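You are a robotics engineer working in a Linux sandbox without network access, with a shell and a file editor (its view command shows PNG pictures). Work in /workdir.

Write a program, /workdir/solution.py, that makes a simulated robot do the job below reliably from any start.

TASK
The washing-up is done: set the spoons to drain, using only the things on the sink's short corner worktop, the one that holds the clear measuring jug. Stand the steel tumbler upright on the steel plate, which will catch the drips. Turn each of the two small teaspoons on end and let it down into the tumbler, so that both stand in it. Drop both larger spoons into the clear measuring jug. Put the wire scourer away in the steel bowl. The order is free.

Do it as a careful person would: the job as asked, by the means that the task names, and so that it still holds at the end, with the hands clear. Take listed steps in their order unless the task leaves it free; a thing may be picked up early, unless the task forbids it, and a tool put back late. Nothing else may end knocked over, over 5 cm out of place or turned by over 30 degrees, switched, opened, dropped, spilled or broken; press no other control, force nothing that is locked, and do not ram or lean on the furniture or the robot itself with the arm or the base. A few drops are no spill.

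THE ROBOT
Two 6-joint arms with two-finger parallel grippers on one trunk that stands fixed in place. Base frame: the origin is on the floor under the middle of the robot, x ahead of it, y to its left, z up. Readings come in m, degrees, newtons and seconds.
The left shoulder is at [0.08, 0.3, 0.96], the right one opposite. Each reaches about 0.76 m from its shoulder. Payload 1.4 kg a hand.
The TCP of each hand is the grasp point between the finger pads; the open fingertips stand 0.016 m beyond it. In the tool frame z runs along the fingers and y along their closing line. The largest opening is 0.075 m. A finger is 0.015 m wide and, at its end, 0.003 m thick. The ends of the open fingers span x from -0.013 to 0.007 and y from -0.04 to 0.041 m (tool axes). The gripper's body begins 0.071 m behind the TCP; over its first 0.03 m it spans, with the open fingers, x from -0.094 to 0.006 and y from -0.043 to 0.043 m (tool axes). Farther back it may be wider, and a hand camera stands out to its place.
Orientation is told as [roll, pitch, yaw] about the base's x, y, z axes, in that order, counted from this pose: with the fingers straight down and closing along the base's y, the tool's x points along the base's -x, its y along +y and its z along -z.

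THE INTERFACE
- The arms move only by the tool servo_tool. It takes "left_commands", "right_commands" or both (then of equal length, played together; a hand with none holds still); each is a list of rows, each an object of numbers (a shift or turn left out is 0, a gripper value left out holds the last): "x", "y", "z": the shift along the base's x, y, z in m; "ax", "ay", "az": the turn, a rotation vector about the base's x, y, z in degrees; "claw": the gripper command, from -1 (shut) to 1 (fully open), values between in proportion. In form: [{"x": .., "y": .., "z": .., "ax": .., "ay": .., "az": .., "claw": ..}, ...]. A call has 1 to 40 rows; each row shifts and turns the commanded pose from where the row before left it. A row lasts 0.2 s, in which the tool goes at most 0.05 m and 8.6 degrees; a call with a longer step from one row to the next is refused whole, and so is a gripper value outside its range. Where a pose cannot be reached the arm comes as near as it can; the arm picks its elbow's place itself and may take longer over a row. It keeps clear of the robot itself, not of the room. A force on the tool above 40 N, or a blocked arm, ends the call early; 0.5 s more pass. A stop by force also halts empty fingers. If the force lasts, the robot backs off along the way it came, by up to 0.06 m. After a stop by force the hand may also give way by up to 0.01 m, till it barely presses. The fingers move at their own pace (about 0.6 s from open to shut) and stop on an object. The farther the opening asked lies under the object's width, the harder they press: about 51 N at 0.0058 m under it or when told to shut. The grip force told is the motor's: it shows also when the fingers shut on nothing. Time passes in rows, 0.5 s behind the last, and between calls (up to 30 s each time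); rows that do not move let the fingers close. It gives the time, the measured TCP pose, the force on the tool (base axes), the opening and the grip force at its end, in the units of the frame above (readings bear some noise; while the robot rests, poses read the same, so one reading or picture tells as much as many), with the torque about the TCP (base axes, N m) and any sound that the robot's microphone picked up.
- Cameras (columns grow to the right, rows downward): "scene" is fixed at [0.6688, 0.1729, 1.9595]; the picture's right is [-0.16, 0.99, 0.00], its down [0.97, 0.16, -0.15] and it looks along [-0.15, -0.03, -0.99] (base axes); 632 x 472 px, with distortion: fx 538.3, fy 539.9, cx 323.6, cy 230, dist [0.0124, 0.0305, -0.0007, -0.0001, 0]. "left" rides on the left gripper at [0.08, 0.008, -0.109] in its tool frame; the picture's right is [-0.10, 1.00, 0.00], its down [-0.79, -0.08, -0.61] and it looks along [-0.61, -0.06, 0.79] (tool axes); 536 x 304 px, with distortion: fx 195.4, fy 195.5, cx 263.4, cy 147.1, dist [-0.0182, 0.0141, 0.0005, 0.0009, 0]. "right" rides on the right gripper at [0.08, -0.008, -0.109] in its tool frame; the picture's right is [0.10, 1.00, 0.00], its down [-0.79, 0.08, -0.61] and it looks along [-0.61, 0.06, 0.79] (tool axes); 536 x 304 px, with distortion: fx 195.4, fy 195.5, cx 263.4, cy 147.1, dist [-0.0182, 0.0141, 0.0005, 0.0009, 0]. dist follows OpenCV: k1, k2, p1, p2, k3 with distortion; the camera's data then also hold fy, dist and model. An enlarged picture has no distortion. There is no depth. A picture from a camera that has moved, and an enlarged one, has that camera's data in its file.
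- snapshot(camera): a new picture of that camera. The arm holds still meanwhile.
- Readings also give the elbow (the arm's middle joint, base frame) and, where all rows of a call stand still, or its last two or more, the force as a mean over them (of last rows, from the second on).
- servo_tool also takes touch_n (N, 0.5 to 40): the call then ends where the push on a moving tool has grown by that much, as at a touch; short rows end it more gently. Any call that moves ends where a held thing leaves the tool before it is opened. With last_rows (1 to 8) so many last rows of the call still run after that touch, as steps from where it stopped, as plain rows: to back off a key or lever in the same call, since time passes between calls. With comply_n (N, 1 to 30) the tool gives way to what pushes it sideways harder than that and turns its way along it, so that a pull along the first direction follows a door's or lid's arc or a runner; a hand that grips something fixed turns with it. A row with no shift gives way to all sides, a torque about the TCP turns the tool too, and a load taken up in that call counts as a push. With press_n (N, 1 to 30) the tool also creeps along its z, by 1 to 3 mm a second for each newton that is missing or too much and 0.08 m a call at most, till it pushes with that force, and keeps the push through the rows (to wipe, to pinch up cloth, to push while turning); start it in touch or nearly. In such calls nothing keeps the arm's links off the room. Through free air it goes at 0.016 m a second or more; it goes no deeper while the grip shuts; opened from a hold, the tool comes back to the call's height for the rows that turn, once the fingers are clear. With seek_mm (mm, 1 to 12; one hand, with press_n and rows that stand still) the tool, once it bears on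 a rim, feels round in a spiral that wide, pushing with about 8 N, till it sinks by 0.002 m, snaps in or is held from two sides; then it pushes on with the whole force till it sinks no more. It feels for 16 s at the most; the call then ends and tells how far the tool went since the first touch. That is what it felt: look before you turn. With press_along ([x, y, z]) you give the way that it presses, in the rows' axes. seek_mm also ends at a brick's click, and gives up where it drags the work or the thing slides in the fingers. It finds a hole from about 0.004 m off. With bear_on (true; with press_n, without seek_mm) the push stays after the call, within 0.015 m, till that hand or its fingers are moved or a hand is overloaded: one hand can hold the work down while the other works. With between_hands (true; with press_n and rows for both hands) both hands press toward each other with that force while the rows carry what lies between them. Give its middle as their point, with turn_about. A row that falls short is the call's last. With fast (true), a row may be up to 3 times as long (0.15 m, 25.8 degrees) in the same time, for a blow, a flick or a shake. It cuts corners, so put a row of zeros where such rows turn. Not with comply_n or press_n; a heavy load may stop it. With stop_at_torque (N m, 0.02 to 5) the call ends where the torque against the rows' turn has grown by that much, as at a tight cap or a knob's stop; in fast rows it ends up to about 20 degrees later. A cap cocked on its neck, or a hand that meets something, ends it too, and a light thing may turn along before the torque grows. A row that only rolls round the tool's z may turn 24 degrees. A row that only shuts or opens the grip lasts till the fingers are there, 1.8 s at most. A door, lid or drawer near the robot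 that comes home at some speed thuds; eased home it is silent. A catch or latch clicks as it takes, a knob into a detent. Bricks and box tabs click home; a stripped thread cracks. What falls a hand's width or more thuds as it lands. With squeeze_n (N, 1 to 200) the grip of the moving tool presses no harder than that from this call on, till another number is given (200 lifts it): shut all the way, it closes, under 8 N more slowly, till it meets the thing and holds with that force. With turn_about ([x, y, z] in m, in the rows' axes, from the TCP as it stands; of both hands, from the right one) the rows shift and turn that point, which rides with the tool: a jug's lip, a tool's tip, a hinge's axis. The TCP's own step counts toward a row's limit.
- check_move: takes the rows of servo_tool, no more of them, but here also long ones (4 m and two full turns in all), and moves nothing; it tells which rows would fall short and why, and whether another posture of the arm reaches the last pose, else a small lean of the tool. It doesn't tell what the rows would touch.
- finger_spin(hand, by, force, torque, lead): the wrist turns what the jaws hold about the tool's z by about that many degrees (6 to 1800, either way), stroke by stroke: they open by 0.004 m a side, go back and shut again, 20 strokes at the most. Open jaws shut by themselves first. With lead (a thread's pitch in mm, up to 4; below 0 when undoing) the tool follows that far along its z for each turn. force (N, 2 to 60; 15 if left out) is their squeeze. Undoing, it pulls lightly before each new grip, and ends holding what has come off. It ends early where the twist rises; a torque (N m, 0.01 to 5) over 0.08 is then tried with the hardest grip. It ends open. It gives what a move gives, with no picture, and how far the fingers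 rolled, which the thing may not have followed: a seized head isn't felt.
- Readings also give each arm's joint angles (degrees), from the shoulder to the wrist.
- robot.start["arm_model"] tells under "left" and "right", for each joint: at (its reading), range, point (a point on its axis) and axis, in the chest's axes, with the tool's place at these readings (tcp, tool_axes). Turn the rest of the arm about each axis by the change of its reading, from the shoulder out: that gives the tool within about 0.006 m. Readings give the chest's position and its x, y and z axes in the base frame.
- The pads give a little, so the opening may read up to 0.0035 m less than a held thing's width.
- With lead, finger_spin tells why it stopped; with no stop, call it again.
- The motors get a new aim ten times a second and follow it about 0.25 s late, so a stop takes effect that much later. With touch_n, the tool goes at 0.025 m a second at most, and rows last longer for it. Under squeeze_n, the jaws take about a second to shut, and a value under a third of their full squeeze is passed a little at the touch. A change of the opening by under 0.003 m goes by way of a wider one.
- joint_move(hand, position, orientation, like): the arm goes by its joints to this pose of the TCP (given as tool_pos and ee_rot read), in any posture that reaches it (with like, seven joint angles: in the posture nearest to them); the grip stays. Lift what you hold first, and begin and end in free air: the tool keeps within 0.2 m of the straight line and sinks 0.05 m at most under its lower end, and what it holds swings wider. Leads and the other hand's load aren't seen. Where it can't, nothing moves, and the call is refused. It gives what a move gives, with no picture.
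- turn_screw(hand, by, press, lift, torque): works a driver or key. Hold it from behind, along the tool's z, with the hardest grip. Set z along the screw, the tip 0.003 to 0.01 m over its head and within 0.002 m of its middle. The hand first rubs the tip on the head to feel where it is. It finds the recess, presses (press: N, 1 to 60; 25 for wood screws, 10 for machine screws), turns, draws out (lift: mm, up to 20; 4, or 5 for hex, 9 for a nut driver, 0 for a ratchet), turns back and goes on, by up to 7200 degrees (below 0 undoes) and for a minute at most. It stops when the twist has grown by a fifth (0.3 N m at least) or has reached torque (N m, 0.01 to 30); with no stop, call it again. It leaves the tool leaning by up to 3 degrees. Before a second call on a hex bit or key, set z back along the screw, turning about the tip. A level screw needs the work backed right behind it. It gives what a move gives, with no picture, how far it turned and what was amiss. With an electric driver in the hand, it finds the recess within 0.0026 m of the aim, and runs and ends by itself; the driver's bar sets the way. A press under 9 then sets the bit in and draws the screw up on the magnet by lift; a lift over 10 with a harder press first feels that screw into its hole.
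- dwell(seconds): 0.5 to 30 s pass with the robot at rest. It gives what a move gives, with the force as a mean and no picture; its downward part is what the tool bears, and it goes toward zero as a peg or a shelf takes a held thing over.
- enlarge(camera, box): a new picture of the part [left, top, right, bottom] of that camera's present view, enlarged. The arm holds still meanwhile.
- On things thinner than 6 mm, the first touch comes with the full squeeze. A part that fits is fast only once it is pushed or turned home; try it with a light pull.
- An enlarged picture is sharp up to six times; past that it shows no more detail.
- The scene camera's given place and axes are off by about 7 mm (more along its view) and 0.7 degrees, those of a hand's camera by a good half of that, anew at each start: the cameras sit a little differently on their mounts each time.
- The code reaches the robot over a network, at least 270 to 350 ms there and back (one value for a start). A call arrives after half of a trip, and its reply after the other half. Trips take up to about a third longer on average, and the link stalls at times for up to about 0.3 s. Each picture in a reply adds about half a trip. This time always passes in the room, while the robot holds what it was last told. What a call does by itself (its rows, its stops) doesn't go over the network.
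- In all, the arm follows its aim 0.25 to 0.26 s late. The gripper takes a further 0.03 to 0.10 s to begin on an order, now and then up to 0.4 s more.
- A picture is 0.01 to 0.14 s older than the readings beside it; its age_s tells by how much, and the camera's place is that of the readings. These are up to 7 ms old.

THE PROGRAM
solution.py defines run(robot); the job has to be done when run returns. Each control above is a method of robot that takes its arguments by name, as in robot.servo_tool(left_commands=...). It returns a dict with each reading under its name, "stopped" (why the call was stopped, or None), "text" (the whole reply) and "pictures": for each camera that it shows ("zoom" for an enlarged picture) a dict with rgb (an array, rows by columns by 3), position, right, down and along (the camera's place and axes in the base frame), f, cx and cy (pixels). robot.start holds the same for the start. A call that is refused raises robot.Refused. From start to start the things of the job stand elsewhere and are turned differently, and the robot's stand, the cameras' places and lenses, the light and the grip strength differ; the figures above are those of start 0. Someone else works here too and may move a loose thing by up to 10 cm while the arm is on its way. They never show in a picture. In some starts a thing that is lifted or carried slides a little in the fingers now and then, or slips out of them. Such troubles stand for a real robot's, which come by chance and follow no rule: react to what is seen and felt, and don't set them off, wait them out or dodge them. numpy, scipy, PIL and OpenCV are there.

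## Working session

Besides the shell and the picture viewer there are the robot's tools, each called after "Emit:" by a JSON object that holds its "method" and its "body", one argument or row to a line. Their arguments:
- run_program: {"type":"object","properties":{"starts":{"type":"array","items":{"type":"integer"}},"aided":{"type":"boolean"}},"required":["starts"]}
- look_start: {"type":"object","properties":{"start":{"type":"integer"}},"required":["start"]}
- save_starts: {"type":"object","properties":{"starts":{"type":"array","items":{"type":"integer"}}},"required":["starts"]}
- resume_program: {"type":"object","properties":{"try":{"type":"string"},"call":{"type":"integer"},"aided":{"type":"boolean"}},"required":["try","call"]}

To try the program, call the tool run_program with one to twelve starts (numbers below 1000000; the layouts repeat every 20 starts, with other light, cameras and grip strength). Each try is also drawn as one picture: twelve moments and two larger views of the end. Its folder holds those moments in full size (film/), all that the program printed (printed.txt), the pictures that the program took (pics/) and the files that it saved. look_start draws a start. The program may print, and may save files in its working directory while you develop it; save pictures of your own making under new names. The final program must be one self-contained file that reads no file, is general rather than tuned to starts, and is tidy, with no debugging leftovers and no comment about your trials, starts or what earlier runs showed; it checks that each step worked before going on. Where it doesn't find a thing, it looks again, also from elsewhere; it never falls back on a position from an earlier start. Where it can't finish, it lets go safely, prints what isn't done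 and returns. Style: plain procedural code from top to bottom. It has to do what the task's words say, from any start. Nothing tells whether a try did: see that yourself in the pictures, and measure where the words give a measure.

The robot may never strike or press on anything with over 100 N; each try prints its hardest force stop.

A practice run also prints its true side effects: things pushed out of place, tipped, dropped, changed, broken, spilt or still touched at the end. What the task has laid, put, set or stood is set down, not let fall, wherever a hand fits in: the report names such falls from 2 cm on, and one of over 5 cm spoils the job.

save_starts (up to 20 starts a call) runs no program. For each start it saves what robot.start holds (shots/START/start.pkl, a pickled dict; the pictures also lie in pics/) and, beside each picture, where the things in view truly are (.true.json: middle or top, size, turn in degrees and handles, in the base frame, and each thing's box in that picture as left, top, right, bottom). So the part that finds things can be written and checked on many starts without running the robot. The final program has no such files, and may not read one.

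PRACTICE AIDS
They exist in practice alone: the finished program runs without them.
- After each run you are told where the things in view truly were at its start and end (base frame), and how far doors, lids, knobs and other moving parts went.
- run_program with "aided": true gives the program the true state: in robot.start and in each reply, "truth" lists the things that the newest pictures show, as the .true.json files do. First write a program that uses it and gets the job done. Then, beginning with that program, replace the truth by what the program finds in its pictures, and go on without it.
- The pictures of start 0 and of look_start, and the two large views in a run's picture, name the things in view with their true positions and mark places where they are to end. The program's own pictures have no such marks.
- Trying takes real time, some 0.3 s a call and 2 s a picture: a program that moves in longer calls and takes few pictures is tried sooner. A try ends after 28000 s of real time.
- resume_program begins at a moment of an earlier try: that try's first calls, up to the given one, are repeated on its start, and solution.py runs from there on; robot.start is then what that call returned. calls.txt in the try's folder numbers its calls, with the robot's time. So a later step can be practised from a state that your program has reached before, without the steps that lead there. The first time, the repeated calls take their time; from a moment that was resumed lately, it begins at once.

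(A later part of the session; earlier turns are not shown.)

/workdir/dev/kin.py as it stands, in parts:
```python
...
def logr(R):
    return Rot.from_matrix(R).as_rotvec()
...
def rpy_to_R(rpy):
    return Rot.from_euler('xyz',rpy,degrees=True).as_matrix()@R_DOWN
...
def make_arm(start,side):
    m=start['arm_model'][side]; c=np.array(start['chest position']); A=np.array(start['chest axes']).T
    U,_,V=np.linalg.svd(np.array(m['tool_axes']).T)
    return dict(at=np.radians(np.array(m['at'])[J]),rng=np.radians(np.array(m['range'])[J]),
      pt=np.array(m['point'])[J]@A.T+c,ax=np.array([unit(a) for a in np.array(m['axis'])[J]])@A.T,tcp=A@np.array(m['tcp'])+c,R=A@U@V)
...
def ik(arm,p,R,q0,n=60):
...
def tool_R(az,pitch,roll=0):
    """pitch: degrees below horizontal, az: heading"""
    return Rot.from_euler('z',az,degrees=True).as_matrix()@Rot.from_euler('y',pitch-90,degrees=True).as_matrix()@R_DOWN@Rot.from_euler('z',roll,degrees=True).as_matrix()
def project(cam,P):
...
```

```bash
cd /workdir; cat > dev/mv.py <<'EOF'
import pickle,time
S={}
LOG=[]
def note(r,tag=''):
    S['last']=r
    LOG.append((tag,{k:v for k,v in r.items()}))
    return r
def init(robot):
    S['robot']=robot
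    note(robot.start,'start')
    for s in ('left','right'):
        S[s]=dict(arm=make_arm(robot.start,s),p=np.array(robot.start[s+'_tool_pos']),R=rpy_to_R(robot.start[s+'_ee_rot']))
def meas(s):
    r=S['last']; return np.array(r[s+'_tool_pos']),rpy_to_R(r[s+'_ee_rot'])
def move(s,p,R=None,claw=None,step=0.03,ang=6,tag='',**kw):
    h=S[s]; p=np.array(p,float); R=h['R'] if R is None else R
    d=p-h['p']; w=np.degrees(logr(R@h['R'].T))
    n=int(max(1,np.ceil(np.linalg.norm(d)/step),np.ceil(np.linalg.norm(w)/ang)))
    row=dict(x=d[0]/n,y=d[1]/n,z=d[2]/n,ax=w[0]/n,ay=w[1]/n,az=w[2]/n)
    row={k:float(v) for k,v in row.items()}
    if claw is not None: row['claw']=claw
    while n>0:
        t=time.time()
        r=note(S['robot'].servo_tool(**{s+'_commands':[row]*min(n,40)},**kw),tag); n-=40
    h['p']=p;h['R']=R
    mp,mR=meas(s)
    print(tag,'err mm',np.round((mp-p)*1000,1),'deg',np.round(np.degrees(logr(mR@R.T)),1),'F',r[s+'_ft_force'],'w',r[s+'_gripper_width'],r['stopped'],list(r.get('pictures',{})),'t',r['clock'],'real %.1f'%(time.time()-t))
    return r
def dump(name='log.pkl'):
    pickle.dump(LOG,open(name,'wb'))
EOF
cat > dev/e1.py <<'EOF'
def run(robot):
    init(robot)
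    truth={}
    for t in robot.start['truth']: print(t)
    r=move('left',S['left']['p']+[0,0,0.12],tag='up')
    print(r['text'])
    r=move('left',[0.2,0.22,1.0],tool_R(-20,90),tag='park')
    t=time.time();r=note(robot.snapshot(camera='scene'),'scene');print(r['text'],time.time()-t)
    cam=r['pictures']['scene']
    for th in r['truth']:
        if 'box' in th and 'size' in th:
            b=th['box'];c=[(b[0]+b[2])//2,(b[1]+b[3])//2]
            t=time.time();z=note(robot.enlarge(camera='scene',box=[c[0]-60,c[1]-45,c[0]+60,c[1]+45]),'zoom '+th['name'])
            print(th['name'],time.time()-t,{k:(v if k!='rgb' else v.shape) for k,v in z['pictures']['zoom'].items()})
    print(z['text'])
    for i,(p,R) in enumerate([([0.35,0.3,0.98],tool_R(0,90)),([0.45,0.3,0.98],tool_R(0,90)),([0.45,0.15,0.98],tool_R(-20,90)),([0.4,0.2,0.9],tool_R(-20,90,60)),([0.4,0.2,0.9],tool_R(-20,90,-60)),([0.42,0.33,0.95],tool_R(0,50)),([0.46,0.365,0.91],tool_R(10,25))]):
        move('left',p,R,tag='pose%d'%i)
        note(robot.snapshot(camera='left'),'left%d'%i)
    move('right',[0.36,0.0,0.98],tool_R(45,50),tag='r')
    note(robot.snapshot(camera='right'),'right')
    note(robot.snapshot(camera='scene'),'scene')
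    dump()
EOF
cat dev/kin.py dev/mv.py dev/e1.py > solution.py
```

```text
(no output)
```

Emit:
{"method": "run_program", "body": {
  "starts": [0],
  "aided": true
}}

```text
start 0: the program crashed; ended at 4 s after 3 calls; force stops 0; side effects: none; picture: runs/003_start0/film.png
truly, at the start (base frame, m): steel tumbler middle [0.545, 0.384, 0.866], turned -83.0 degrees; steel dinner plate middle [0.734, 0.397, 0.83], turned -172.0 degrees; teaspoon middle [0.445, 0.408, 0.827], turned 94.0 degrees; tumbler top [0.545, 0.384, 0.824], turned -83.0 degrees; teaspoon middle [0.449, 0.261, 0.827], turned -177.0 degrees; spoon middle [0.45, 0.198, 0.829], turned -8.0 degrees; measuring jug middle [0.691, 0.126, 0.892], turned 176.0 degrees; spoon middle [0.407, 0.055, 0.829], turned 173.0 degrees; steel scourer middle [0.36, -0.06, 0.837], turned -156.0 degrees; used steel bowl middle [0.694, -0.066, 0.845], turned 65.0 degrees; sink unit cupboard door middle [0.374, 0.218, 0.47], turned to 0.0 degrees (shut 0.0, open 94.0)
truly, at the end (base frame, m): steel tumbler middle [0.545, 0.384, 0.866], turned -83.0 degrees; steel dinner plate middle [0.734, 0.397, 0.83], turned -172.0 degrees; teaspoon middle [0.445, 0.408, 0.827], turned 94.0 degrees; tumbler top [0.545, 0.384, 0.824], turned -83.0 degrees; teaspoon middle [0.449, 0.261, 0.827], turned -177.0 degrees; spoon middle [0.45, 0.198, 0.829], turned -8.0 degrees; measuring jug middle [0.691, 0.126, 0.892], turned 176.0 degrees; spoon middle [0.407, 0.055, 0.829], turned 173.0 degrees; steel scourer middle [0.36, -0.06, 0.837], turned -156.0 degrees; used steel bowl middle [0.694, -0.066, 0.845], turned 65.0 degrees
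truly, parts that move: sink unit cupboard door turns from 0 (shut) to 94 (open) degrees: 0 at the start, 0 to 0 on the way, 0 at the end
t': 0, 'foot_top_z': [0.82, 0.834], 'handles': [[0.468, 0.262, 0.827]]}
{'name': 'spoon', 'centre': [0.45, 0.198, 0.829], 'size': [0.189, 0.039, 0.018], 'yaw': -8.0, 'tilt': 0, 'foot_top_z': [0.82, 0.838], 'handles': [[0.424, 0.201, 0.828]]}
{'name': 'measuring jug', 'centre': [0.691, 0.126, 0.892], 'size': [0.173, 0.12, 0.145], 'yaw': 176.0, 'tilt': 0, 'foot_top_z': [0.82, 0.965], 'handles': [[0.611, 0.131, 0.9]]}
{'name': 'spoon', 'centre': [0.407, 0.055, 0.829], 'size': [0.189, 0.039, 0.018], 'yaw': 173.0, 'tilt': 0, 'foot_top_z': [0.82, 0.838], 'handles': [[0.433, 0.052, 0.828]]}
{'name': 'steel scourer', 'centre': [0.36, -0.06, 0.837], 'size': [0.074, 0.074, 0.035], 'yaw': -156.0, 'tilt': 0, 'foot_top_z': [0.82, 0.855]}
{'name': 'used steel bowl', 'centre': [0.694, -0.066, 0.845], 'size': [0.132, 0.132, 0.051], 'yaw': 65.0, 'tilt': 0, 'foot_top_z': [0.82, 0.871]}
{'name': 'sink unit cupboard door', 'centre': [0.374, 0.218, 0.47], 'handles': [[0.325, -0.004, 0.666]], 'moves': 'turns', 'axis': [0.0, 0.0, -1.0], 'pivot': [0.365, 0.478, 0.469], 'now': 0.0, 'shut_open': [0.0, 94.0]}
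up err mm [19.8 -1.6 -1. ] deg [ 0.  -5.2 -0.1] F [-5.7, -0.1, -6.1] w 0.0749 None [] t 1.5 real 2.2
clock: 1.5
left_tool_pos: [0.4178, 0.2974, 1.0032]
left_ee_rot: [0.5, -5.4, -0.7]
left_ft_force: [-5.7, -0.1, -6.1]
left_ft_torque: [0.01, -0.66, -0.01]
left_gripper_width: 0.0749
left_gripper_force: 0.0
left_joint angles: [0.6, 24.9, 0.0, 68.1, 81.6, 90.4, -0.1]
left_elbow: [0.1905, 0.2993, 1.2012]
right_tool_pos: [0.3978, -0.2985, 0.884]
right_ee_rot: [0.3, -0.2, 0.4]
right_ft_force: [0.3, -0.3, -1.2]
right_ft_torque: [0.02, 0.01, -0.02]
right_gripper_width: 0.0752
right_gripper_force: 0.1
right_joint angles: [0.1, 26.8, 0.0, 93.3, 59.7, 89.7, -0.3]
right_elbow: [0.1981, -0.2992, 1.1964]
left joints allow a turn about the tool's z of: [120.0, -120.0]
chest position: [-0.0, -0.0, 0.9599]
chest axes: [[1.0, 0.0, 0.0], [0.0, 1.0, 0.0], [0.0, 0.0, 1.0]]
park err mm [ 0.3 -1.8  1.8] deg [0.1 0.2 0.2] F [4.2, -1.8, 2.8] w 0.0749 None [] t 3.9 real 1.8
taken 1.360907793045044
Traceback (most recent call last):
  File "solution.py", line 92, in run
    print(z['text'])
          ^
UnboundLocalError: cannot access local variable 'z' where it is not associated with a value
```

```bash
cd /workdir; ls -R runs/003_start0 | head -40; cat runs/003_start0/calls.txt | cut -c1-300; python3 - <<'EOF'
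import sys; sys.path.insert(0,'dev')
from kin import *
import pickle
np.set_printoptions(precision=4,suppress=True)
d=pickle.load(open('shots/0/start.pkl','rb'))
arm=make_arm(d,'left')
for p,R in [([0.398,0.299,1.004],tool_R(0,90)),([0.35,0.3,0.98],tool_R(0,90)),([0.45,0.3,0.98],tool_R(0,75)),([0.45,0.15,0.98],tool_R(-20,70)),([0.4,0.2,0.9],tool_R(-20,90,60))]:
    q,ok=ik(arm,np.array(p),R,arm['at']); print(np.degrees(q),ok)
EOF
sed -i "s/if 'box' in th and 'size' in th:/if 'centre' in th and 'size' in th:/; s/b=th\['box'\];c=.*/c=[int(v) for v in project(cam,th['centre'])[0]]/; s/(\[0.45,0.3,0.98\],tool_R(0,90))/([0.45,0.3,0.98],tool_R(0,75))/; s/(\[0.45,0.15,0.98\],tool_R(-20,90))/([0.45,0.15,0.98],tool_R(-20,70))/; s/for t in robot.start\['truth'\]: print(t)/pass/" dev/e1.py; cat dev/kin.py dev/mv.py dev/e1.py > solution.py
```

```text
runs/003_start0:
calls.txt
film
film.png
pics
printed.txt
solution.py

runs/003_start0/film:
00_0s.png
01_0s.png
02_0s.png
03_4s.png
04_4s.png
05_4s.png
06_4s.png
07_4s.png
08_4s.png
09_4s.png
10_4s.png
11_4s.png

runs/003_start0/pics:
000_left.json
000_left.png
000_right.json
000_right.png
000_scene.json
000_scene.png
003_scene.json
003_scene.png
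1 1.5 s servo_tool
2 3.9 s servo_tool
3 4.2 s snapshot
[ 0.143  25.5818 67.6159 86.7997 90.0012  0.1371] True
[-0.0083 13.5316 89.3849 77.0818 90.0012 -0.0142] True
[-0.0068 21.965  77.5349 65.4983 89.999  -0.0125] True
[21.0689 23.5423 75.9226 60.5365 90.3656  0.9989] True
[ 22.4013  24.8355  92.4997  62.6647  90.0015 -57.6046] True
```

Emit:
{"method": "run_program", "body": {
  "starts": [0],
  "aided": true
}}

```text
start 0: the program ran to its end; ended at 34 s after 29 calls; force stops 0; side effects: none; picture: runs/004_start0/film.png
truly, at the start (base frame, m): steel tumbler middle [0.545, 0.384, 0.866], turned -83.0 degrees; steel dinner plate middle [0.734, 0.397, 0.83], turned -172.0 degrees; teaspoon middle [0.445, 0.408, 0.827], turned 94.0 degrees; tumbler top [0.545, 0.384, 0.824], turned -83.0 degrees; teaspoon middle [0.449, 0.261, 0.827], turned -177.0 degrees; spoon middle [0.45, 0.198, 0.829], turned -8.0 degrees; measuring jug middle [0.691, 0.126, 0.892], turned 176.0 degrees; spoon middle [0.407, 0.055, 0.829], turned 173.0 degrees; steel scourer middle [0.36, -0.06, 0.837], turned -156.0 degrees; used steel bowl middle [0.694, -0.066, 0.845], turned 65.0 degrees; sink unit cupboard door middle [0.374, 0.218, 0.47], turned to 0.0 degrees (shut 0.0, open 94.0)
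truly, at the end (base frame, m): steel tumbler middle [0.545, 0.384, 0.866], turned -83.0 degrees; steel dinner plate middle [0.734, 0.397, 0.83], turned -172.0 degrees; teaspoon middle [0.445, 0.408, 0.827], turned 94.0 degrees; tumbler top [0.545, 0.384, 0.824], turned -83.0 degrees; teaspoon middle [0.449, 0.261, 0.827], turned -177.0 degrees; spoon middle [0.45, 0.198, 0.829], turned -8.0 degrees; measuring jug middle [0.691, 0.126, 0.892], turned 176.0 degrees; spoon middle [0.407, 0.055, 0.829], turned 173.0 degrees; steel scourer middle [0.36, -0.06, 0.837], turned -156.0 degrees; used steel bowl middle [0.694, -0.066, 0.845], turned 65.0 degrees; sink unit cupboard door middle [0.374, 0.218, 0.47], turned to 0.0 degrees (shut 0.0, open 94.0)
truly, parts that move: sink unit cupboard door turns from 0 (shut) to 94 (open) degrees: 0 at the start, 0 to 0 on the way, 0 at the end
-0.1616,  0.9868,  0.    ]), 'down': array([ 0.975 ,  0.1597, -0.1546]), 'along': array([-0.1526, -0.025 , -0.988 ]), 'f': 2833.1, 'cx': 19.2, 'cy': 299.0, 'age_s': 0.086, 'rgb': (472, 632, 3)}
spoon 1.0335512161254883 {'position': array([0.6688, 0.1729, 1.9595]), 'right': array([-0.1616,  0.9868,  0.    ]), 'down': array([ 0.975 ,  0.1597, -0.1546]), 'along': array([-0.1526, -0.025 , -0.988 ]), 'f': 2835.1, 'cx': 171.6, 'cy': 325.4, 'age_s': 0.09, 'rgb': (472, 632, 3)}
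measuring jug 1.2029483318328857 {'position': array([0.6688, 0.1729, 1.9595]), 'right': array([-0.1616,  0.9868,  0.    ]), 'down': array([ 0.975 ,  0.1597, -0.1546]), 'along': array([-0.1526, -0.025 , -0.988 ]), 'f': 2835.1, 'cx': 450.7, 'cy': -241.7, 'age_s': 0.084, 'rgb': (472, 632, 3)}
spoon 1.3031055927276611 {'position': array([0.6688, 0.1729, 1.9595]), 'right': array([-0.1616,  0.9868,  0.    ]), 'down': array([ 0.975 ,  0.1597, -0.1546]), 'along': array([-0.1526, -0.025 , -0.988 ]), 'f': 2835.1, 'cx': 497.9, 'cy': 482.5, 'age_s': 0.092, 'rgb': (472, 632, 3)}
steel scourer 1.259476661682129 {'position': array([0.6688, 0.1729, 1.9595]), 'right': array([-0.1616,  0.9868,  0.    ]), 'down': array([ 0.975 ,  0.1597, -0.1546]), 'along': array([-0.1526, -0.025 , -0.988 ]), 'f': 2838.3, 'cx': 756.1, 'cy': 640.4, 'age_s': 0.072, 'rgb': (472, 632, 3)}
used steel bowl 1.2363908290863037 {'position': array([0.6688, 0.1729, 1.9595]), 'right': array([-0.1616,  0.9868,  0.    ]), 'down': array([ 0.975 ,  0.1597, -0.1546]), 'along': array([-0.1526, -0.025 , -0.988 ]), 'f': 2835.8, 'cx': 934.6, 'cy': -168.0, 'age_s': 0.076, 'rgb': (472, 632, 3)}
5.27 times; it has an f, cx and cy of its own
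pose0 err mm [ 0.5 -1.9  1.1] deg [ 0.2 -0.5 -0.6] F [-7.2, -0.7, -3.0] w 0.0749 None [] t 10.5 real 1.7
pose1 err mm [-2.7 -2.6  0.4] deg [ 0.1  0.2 -0.4] F [-5.2, -0.4, -2.7] w 0.0749 None [] t 12.5 real 1.6
pose2 err mm [-2.6 -0.2  0.5] deg [-0.1  0.   0.5] F [-7.5, 3.0, -2.7] w 0.0749 None [] t 14.8 real 1.2
pose3 err mm [ 0.1 -1.2  2.3] deg [-0.2 -0.3  0.5] F [3.9, -1.4, 0.9] w 0.0749 None [] t 18.2 real 2.1
pose4 err mm [ 0.6 -2.2 -2.9] deg [ 0.3  0.6 -0.7] F [4.9, -1.2, 0.0] w 0.0749 None [] t 23.6 real 3.0
pose5 err mm [-0.3 -1.5 -1.4] deg [0.5 0.6 0.1] F [6.1, -0.3, 2.3] w 0.0749 None [] t 26.8 real 1.9
pose6 err mm [ 1.6 -2.7  3.9] deg [ 0.4 -0.6 -0.5] F [0.8, -1.3, 2.2] w 0.0749 None [] t 29.1 real 1.3
r err mm [-3.4 -2.6 -1.2] deg [ 0.   0.7 -0.5] F [-3.9, -4.5, -2.0] w 0.0752 None [] t 32.5 real 2.0
```

```bash
cd /workdir; ls runs/004_start0 runs/004_start0/pics; cat > dev/mont.py <<'EOF'
import sys,cv2,numpy as np
def mont(ims,out,cols=3,w=None,labels=None):
    ims=[cv2.imread(i) if isinstance(i,str) else i for i in ims]
    ims=[np.dstack([i]*3) if i.ndim==2 else i for i in ims]
    w=w or max(i.shape[1] for i in ims)
    ims=[cv2.resize(i,(w,int(i.shape[0]*w/i.shape[1])),interpolation=cv2.INTER_AREA) for i in ims]
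    h=max(i.shape[0] for i in ims)
    rows=(len(ims)+cols-1)//cols
    M=np.zeros((rows*h,cols*w,3),np.uint8)
    for k,i in enumerate(ims):
        i=i.copy()
        if labels: cv2.putText(i,str(labels[k]),(4,16),0,0.5,(0,255,255),1)
        M[k//cols*h:k//cols*h+i.shape[0],k%cols*w:k%cols*w+w]=i
    cv2.imwrite(out,M)
if __name__=='__main__':
    import os
    mont(sys.argv[4:],sys.argv[1],int(sys.argv[2]),int(sys.argv[3]),[os.path.basename(f) for f in sys.argv[4:]])
EOF
python3 dev/mont.py view/a.png 3 560 runs/004_start0/pics/*zoom*.png; python3 dev/mont.py view/b.png 3 536 runs/004_start0/pics/0[12]*_left.png runs/004_start0/pics/02*right.png
```

```text
runs/004_start0:
calls.txt
film
film.png
log.pkl
pics
printed.txt
solution.py

runs/004_start0/pics:
000_left.json
000_left.png
000_right.json
000_right.png
000_scene.json
000_scene.png
003_scene.json
003_scene.png
004_zoom.json
004_zoom.png
005_zoom.json
005_zoom.png
006_zoom.json
006_zoom.png
007_zoom.json
007_zoom.png
008_zoom.json
008_zoom.png
009_zoom.json
009_zoom.png
010_zoom.json
010_zoom.png
011_zoom.json
011_zoom.png
012_zoom.json
012_zoom.png
015_left.json
015_left.png
017_left.json
017_left.png
019_left.json
019_left.png
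022_left.json
022_left.png
025_left.json
025_left.png
027_left.json
027_left.png
030_left.json
030_left.png
032_right.json
032_right.png
033_scene.json
033_scene.png[ WARN:0@0.049] global loadsave.cpp:275 findDecoder imread_('runs/004_start0/pics/02*right.png'): can't open/read file: check file path/integrity
Traceback (most recent call last):
  File "/workdir/dev/mont.py", line 17, in <module>
    mont(sys.argv[4:],sys.argv[1],int(sys.argv[2]),int(sys.argv[3]),[os.path.basename(f) for f in sys.argv[4:]])
    ~~~~^^^^^^^^^^^^^^^^^^^^^^^^^^^^^^^^^^^^^^^^^^^^^^^^^^^^^^^^^^^^^^^^^^^^^^^^^^^^^^^^^^^^^^^^^^^^^^^^^^^^^^^^
  File "/workdir/dev/mont.py", line 4, in mont
    ims=[np.dstack([i]*3) if i.ndim==2 else i for i in ims]
                             ^^^^^^
AttributeError: 'NoneType' object has no attribute 'ndim'
```

View /workdir/view/a.png

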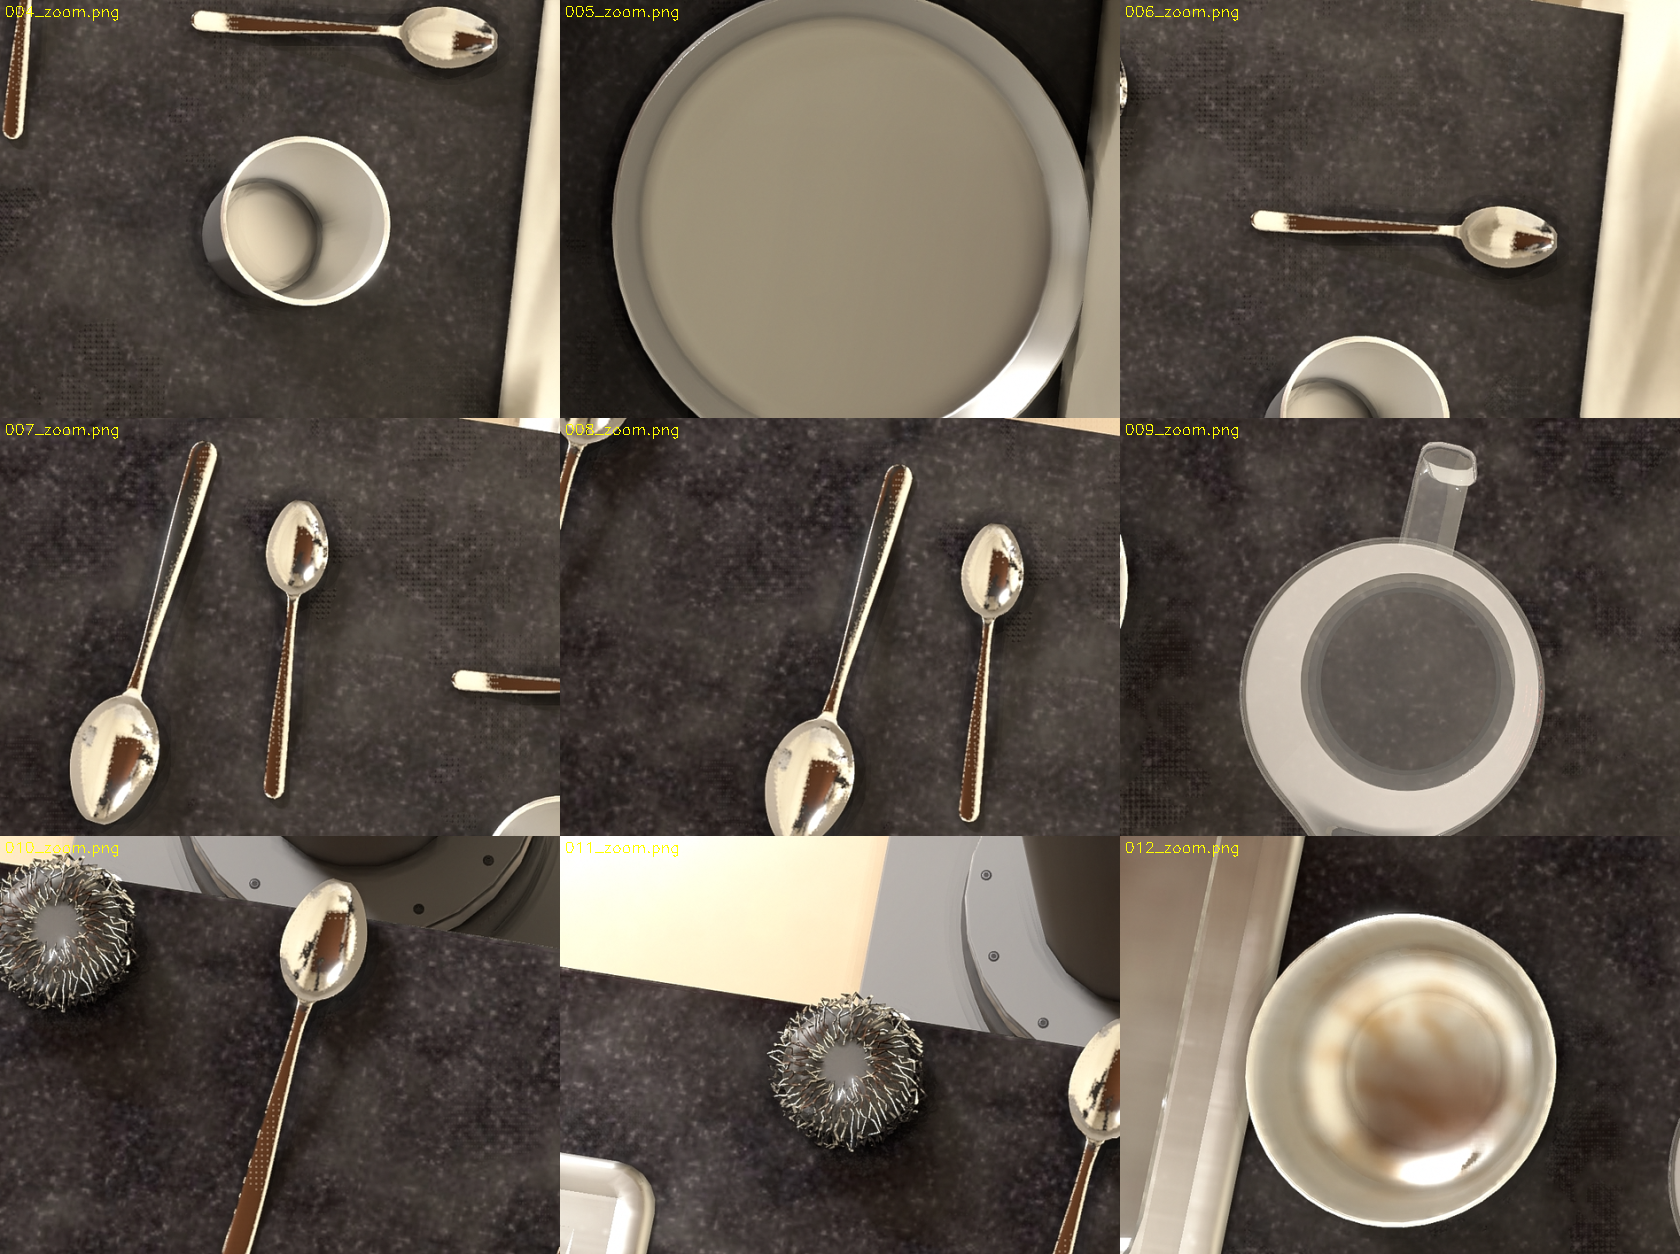

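View /workdir/view/b.png

```text
The path /workdir/view/b.png does not exist. Please provide a valid path.
```

View /workdir/runs/004_start0/film.png

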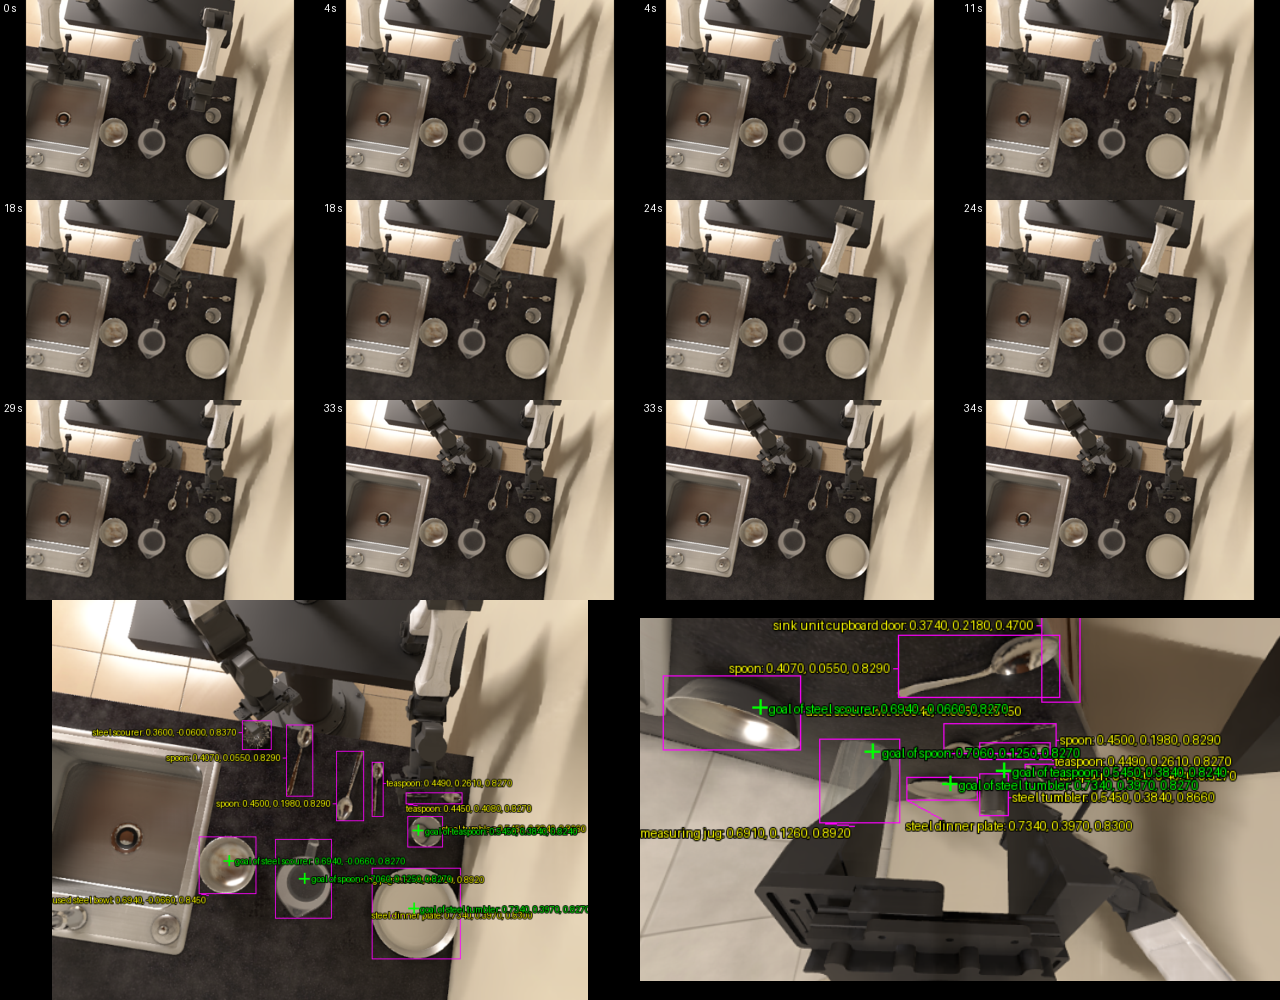

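```bash
cd /workdir; python3 dev/mont.py view/b.png 3 536 runs/004_start0/pics/0[123]*_left.png runs/004_start0/pics/03*right.png; python3 - <<'EOF'
import pickle
L=pickle.load(open('runs/004_start0/log.pkl','rb'))
for t,r in L[14:18]:
    print(t,[k for k in r if k not in('text',)][:40])
print(L[15][1].get('truth'))
print(L[15][1].get('text'))
EOF
```

```text
left0 ['stopped', 'taken', 'truth', 'pictures']
pose1 ['stopped', 'clock', 'left_tool_pos', 'left_ee_rot', 'left_ft_force', 'left_ft_torque', 'left_gripper_width', 'left_gripper_force', 'left_joint angles', 'left_elbow', 'right_tool_pos', 'right_ee_rot', 'right_ft_force', 'right_ft_torque', 'right_gripper_width', 'right_gripper_force', 'right_joint angles', 'right_elbow', "left joints allow a turn about the tool's z of", 'chest position', 'chest axes', 'truth', 'pictures']
left1 ['stopped', 'taken', 'truth', 'pictures']
pose2 ['stopped', 'clock', 'left_tool_pos', 'left_ee_rot', 'left_ft_force', 'left_ft_torque', 'left_gripper_width', 'left_gripper_force', 'left_joint angles', 'left_elbow', 'right_tool_pos', 'right_ee_rot', 'right_ft_force', 'right_ft_torque', 'right_gripper_width', 'right_gripper_force', 'right_joint angles', 'right_elbow', "left joints allow a turn about the tool's z of", 'chest position', 'chest axes', 'truth', 'pictures']
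[{'name': 'steel tumbler', 'centre': [0.545, 0.384, 0.866], 'size': [0.069, 0.069, 0.092], 'yaw': -83.0, 'tilt': 0, 'foot_top_z': [0.82, 0.912]}, {'name': 'steel dinner plate', 'centre': [0.734, 0.397, 0.83], 'size': [0.208, 0.208, 0.02], 'yaw': -172.0, 'tilt': 0, 'foot_top_z': [0.82, 0.84]}, {'name': 'teaspoon', 'centre': [0.445, 0.408, 0.827], 'size': [0.14, 0.029, 0.014], 'yaw': 94.0, 'tilt': 0, 'foot_top_z': [0.82, 0.834], 'handles': [[0.447, 0.389, 0.827]]}, {'name': 'tumbler', 'top': [0.545, 0.384, 0.824], 'size': [0.038, 0.038], 'yaw': -83.0}, {'name': 'teaspoon', 'centre': [0.449, 0.261, 0.827], 'size': [0.14, 0.029, 0.014], 'yaw': -177.0, 'tilt': 0, 'foot_top_z': [0.82, 0.834], 'handles': [[0.468, 0.262, 0.827]]}, {'name': 'spoon', 'centre': [0.45, 0.198, 0.829], 'size': [0.189, 0.039, 0.018], 'yaw': -8.0, 'tilt': 0, 'foot_top_z': [0.82, 0.838], 'handles': [[0.424, 0.201, 0.828]]}, {'name': 'measuring jug', 'centre': [0.691, 0.126, 0.892], 'size': [0.173, 0.12, 0.145], 'yaw': 176.0, 'tilt': 0, 'foot_top_z': [0.82, 0.965], 'handles': [[0.611, 0.131, 0.9]]}, {'name': 'spoon', 'centre': [0.407, 0.055, 0.829], 'size': [0.189, 0.039, 0.018], 'yaw': 173.0, 'tilt': 0, 'foot_top_z': [0.82, 0.838], 'handles': [[0.433, 0.052, 0.828]]}, {'name': 'steel scourer', 'centre': [0.36, -0.06, 0.837], 'size': [0.074, 0.074, 0.035], 'yaw': -156.0, 'tilt': 0, 'foot_top_z': [0.82, 0.855]}, {'name': 'used steel bowl', 'centre': [0.694, -0.066, 0.845], 'size': [0.132, 0.132, 0.051], 'yaw': 65.0, 'tilt': 0, 'foot_top_z': [0.82, 0.871]}]
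clock: 12.5
left_tool_pos: [0.4473, 0.2974, 0.9804]
left_ee_rot: [0.1, -14.8, -0.4]
left_ft_force: [-5.2, -0.4, -2.7]
left_ft_torque: [0.04, 0.02, -0.04]
left_gripper_width: 0.0749
left_gripper_force: 0.0
left_joint angles: [0.4, 21.5, 0.0, 78.1, 65.6, 90.1, 0.0]
left_elbow: [0.1753, 0.2991, 1.2053]
right_tool_pos: [0.3978, -0.2985, 0.884]
right_ee_rot: [0.3, -0.2, 0.4]
right_ft_force: [1.0, 0.6, -1.1]
right_ft_torque: [0.03, 0.0, -0.01]
right_gripper_width: 0.0752
right_gripper_force: 0.2
right_joint angles: [0.1, 26.8, 0.0, 93.3, 59.7, 89.7, -0.3]
right_elbow: [0.1981, -0.2992, 1.1964]
left joints allow a turn about the tool's z of: [120.0, -120.0]
chest position: [-0.0, -0.0, 0.9599]
chest axes: [[1.0, 0.0, 0.0], [0.0, 1.0, 0.0], [0.0, 0.0, 1.0]]
```

View /workdir/view/b.png

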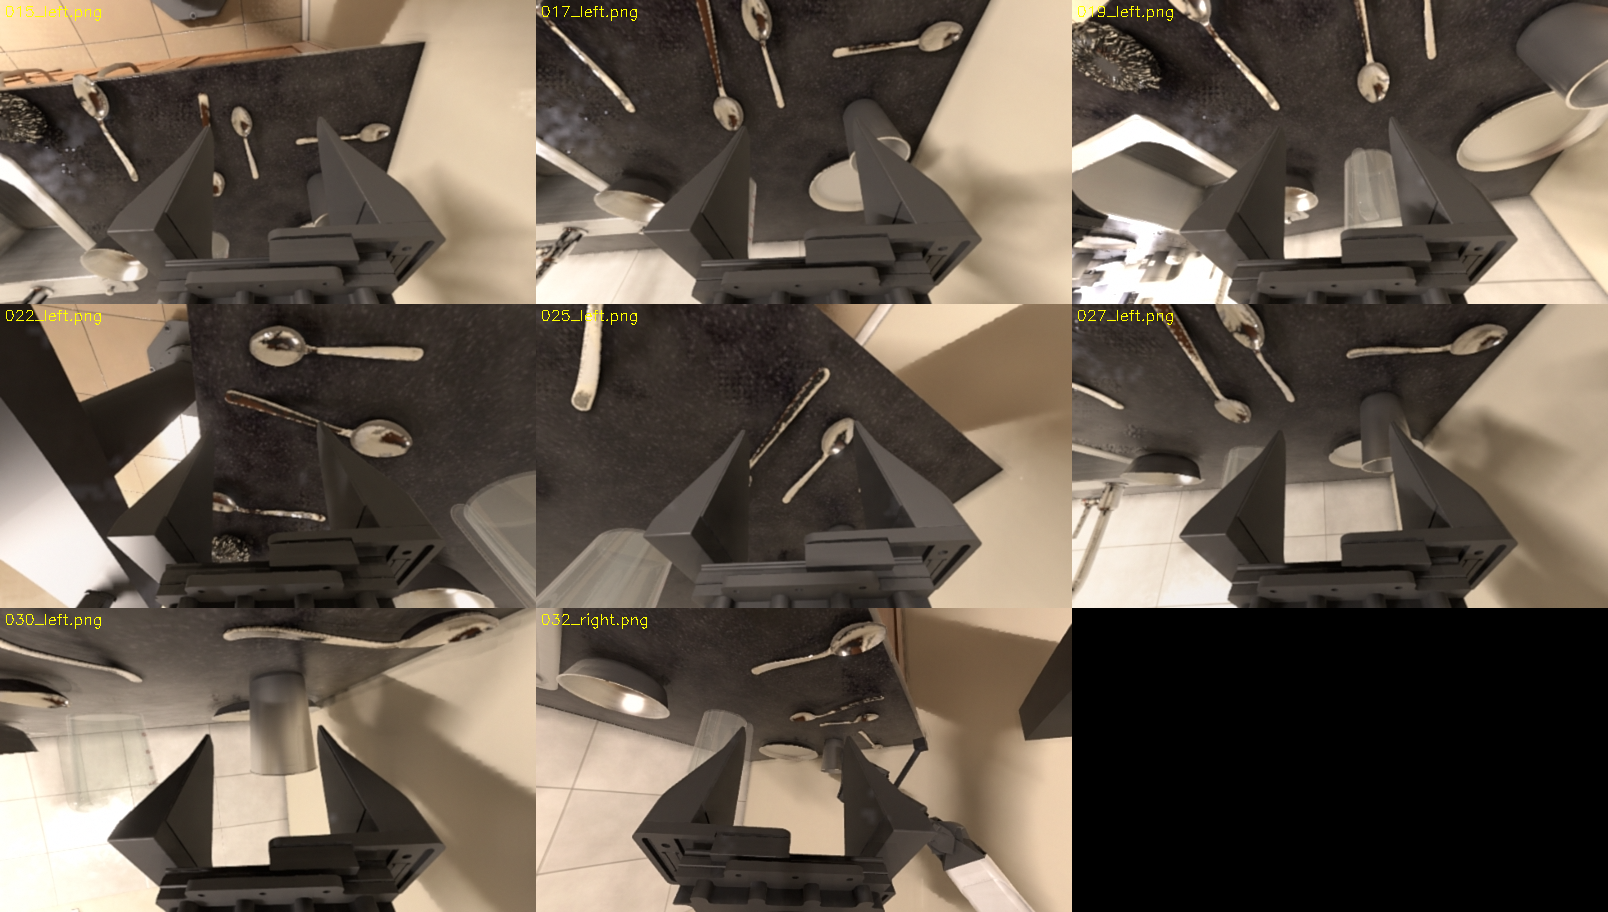

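```bash
cd /workdir; cat > dev/t_match.py <<'EOF'
import sys; sys.path.insert(0,'dev')
from kin import *
from mont import mont
import pickle
np.set_printoptions(precision=4,suppress=True)
L=pickle.load(open('runs/004_start0/log.pkl','rb'))
RES=0.001; X0,Y0,NX,NY=0.2,-0.2,700,750
gx,gy=np.meshgrid(X0+RES*np.arange(NX),Y0+RES*np.arange(NY),indexing='ij')
G=np.c_[gx.ravel(),gy.ravel(),np.full(gx.size,0.82)]
def ortho(cam,blur=0):
    uv=project(cam,G).astype(np.float32).reshape(NX,NY,2)
    dep=((G-cam['position'])@cam['along']).reshape(NX,NY)
    im=cam['rgb'].astype(np.float32).mean(2)
    if blur: im=cv2.GaussianBlur(im,(0,0),blur)
    h,w=im.shape
    ok=(uv[...,0]>1)&(uv[...,0]<w-2)&(uv[...,1]>1)&(uv[...,1]<h-2)&(dep>0.03)
    return cv2.remap(im,uv[...,0],uv[...,1],cv2.INTER_CUBIC),ok
def hp(im,ok):
    l=np.log(np.clip(im,5,None)+5)
    d=cv2.GaussianBlur(l,(0,0),0.8)-cv2.GaussianBlur(l,(0,0),4)
    return (np.clip(d,-0.15,0.15)*ok).astype(np.float32)
M=np.zeros((NX,NY),np.float32);OK=np.zeros((NX,NY),bool)
for t,r in L:
    if t.startswith('zoom'):
        o,ok=ortho(r['pictures']['zoom'],0.8)
        h=hp(o,ok); ok=cv2.erode(ok.astype(np.uint8),np.ones((13,13)))>0
        M[ok&~OK]=h[ok&~OK];OK|=ok
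out=[np.uint8(128+M*800)]
def setpose(cam,rvec,tvec):
    R=cv2.Rodrigues(rvec)[0];c=dict(cam);c['right'],c['down'],c['along']=R;c['position']=(-R.T@tvec).ravel();return c
for t,r in L:
    if t.startswith('left'):
        cam=cam0=r['pictures']['left']
        for it,(rad,ps) in enumerate([(35,20),(10,16),(4,14)]):
            o,ok=ortho(cam);H=hp(o,ok)
            dist=np.linalg.norm(G-cam['position'],axis=1).reshape(NX,NY)
            A=[];B=[];sc=[]
            for i in range(ps+rad,NX-ps-rad,16):
                for j in range(ps+rad,NY-ps-rad,16):
                    if dist[i,j]>0.33 or not ok[i-ps:i+ps,j-ps:j+ps].all() or not OK[i,j]: continue
                    m=cv2.matchTemplate(M[i-ps-rad:i+ps+rad+1,j-ps-rad:j+ps+rad+1],H[i-ps:i+ps+1,j-ps:j+ps+1],cv2.TM_CCOEFF_NORMED)
                    _,v,_,(b,a)=cv2.minMaxLoc(m)
                    if v>0.2 and 0<a<2*rad and 0<b<2*rad:
                        da=0.5*(m[a-1,b]-m[a+1,b])/(m[a-1,b]-2*v+m[a+1,b]);db=0.5*(m[a,b-1]-m[a,b+1])/(m[a,b-1]-2*v+m[a,b+1])
                        A.append(project(cam,[gx[i,j],gy[i,j],0.82])[0]);B.append([gx[i,j]+(a+da-rad)*RES,gy[i,j]+(b+db-rad)*RES,0.82]);sc.append(v)
            A=np.array(A);B=np.array(B)
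            if len(A)<8: print(t,'few');break
            K=np.array([[cam['f'],0,cam['cx']],[0,cam['fy'],cam['cy']],[0,0,1]])
            good,rv,tv,inl=cv2.solvePnPRansac(B,A,K,cam['dist'],reprojectionError=[2,1,0.7][it],iterationsCount=1000)
            if not good: print(t,'bad');break
            cam=setpose(cam,rv,tv)
            R0=np.array([cam0[k] for k in('right','down','along')]).T;R1=np.array([cam[k] for k in('right','down','along')]).T
            dR=R1@R0.T
            tcp0=np.array([x for x in L[:[id(y[1]) for y in L].index(id(r))] if 'left_tool_pos' in x[1]][-1][1]['left_tool_pos'])
            tcp1=cam['position']+dR@(tcp0-cam0['position'])
            print(t,it,len(A),len(inl),'ncc %.2f'%np.median(np.array(sc)[inl]),'dTCP',np.round((tcp1-tcp0)*1000,1),'drot',np.round(np.degrees(logr(dR)),2))
        if t in('left1','left4'): out.append(np.uint8(128+H*800))
mont(out,'view/a.png',3,600)
EOF
python3 dev/t_match.py
```

```text
left0 0 115 66 ncc 0.66 dTCP [16.9 -1.2 -9.5] drot [0.68 6.49 0.32]
left0 1 152 19 ncc 0.90 dTCP [26.6 -0.5 -7.6] drot [ 0.46 10.2   0.09]
left0 2 126 14 ncc 0.81 dTCP [135.7 -13.8 -34.6] drot [ 5.95 52.62  0.44]
left1 0 136 27 ncc 0.60 dTCP [100.5  -7.4 -58.6] drot [ 4.09 45.21  0.66]
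left1 1 169 10 ncc 0.68 dTCP [103.8  -4.6 -84.8] drot [ 4.09 51.03  2.5 ]
left1 2 69 7 ncc 0.47 dTCP [107.3  -1.1 -84.8] drot [ 2.59 52.83  1.5 ]
left2 0 80 20 ncc 0.52 dTCP [ 19.7   1.6 -14.6] drot [6.38 6.97 1.13]
left2 1 123 8 ncc 0.92 dTCP [ 56.3 -10.2 -23.3] drot [10.95 21.1  -1.33]
left2 2 49 7 ncc 0.76 dTCP [100.7 -28.4 -40.4] drot [18.88 40.21 -1.99]
left3 0 197 19 ncc 0.56 dTCP [ 14.1 -91.4  -5.8] drot [69.06  6.26  3.66]
left3 1 123 16 ncc 0.48 dTCP [ 6.4 -1.4 -8.4] drot [7.54 2.82 2.89]
left3 2 84 9 ncc 0.84 dTCP [  11.2 -104.9    5.1] drot [72.58  4.18  3.81]
left4 0 234 12 ncc 0.62 dTCP [ 43.3  47.6 -28.1] drot [-34.21  32.53  -2.85]
left4 1 141 8 ncc 0.63 dTCP [ 27.5  21.8 -14. ] drot [-8.04 17.29  1.23]
left4 2 82 5 ncc 0.73 dTCP [ 52.8  47.2 -23.1] drot [-32.35  40.64  -1.39]
left5 bad
left6 bad
```

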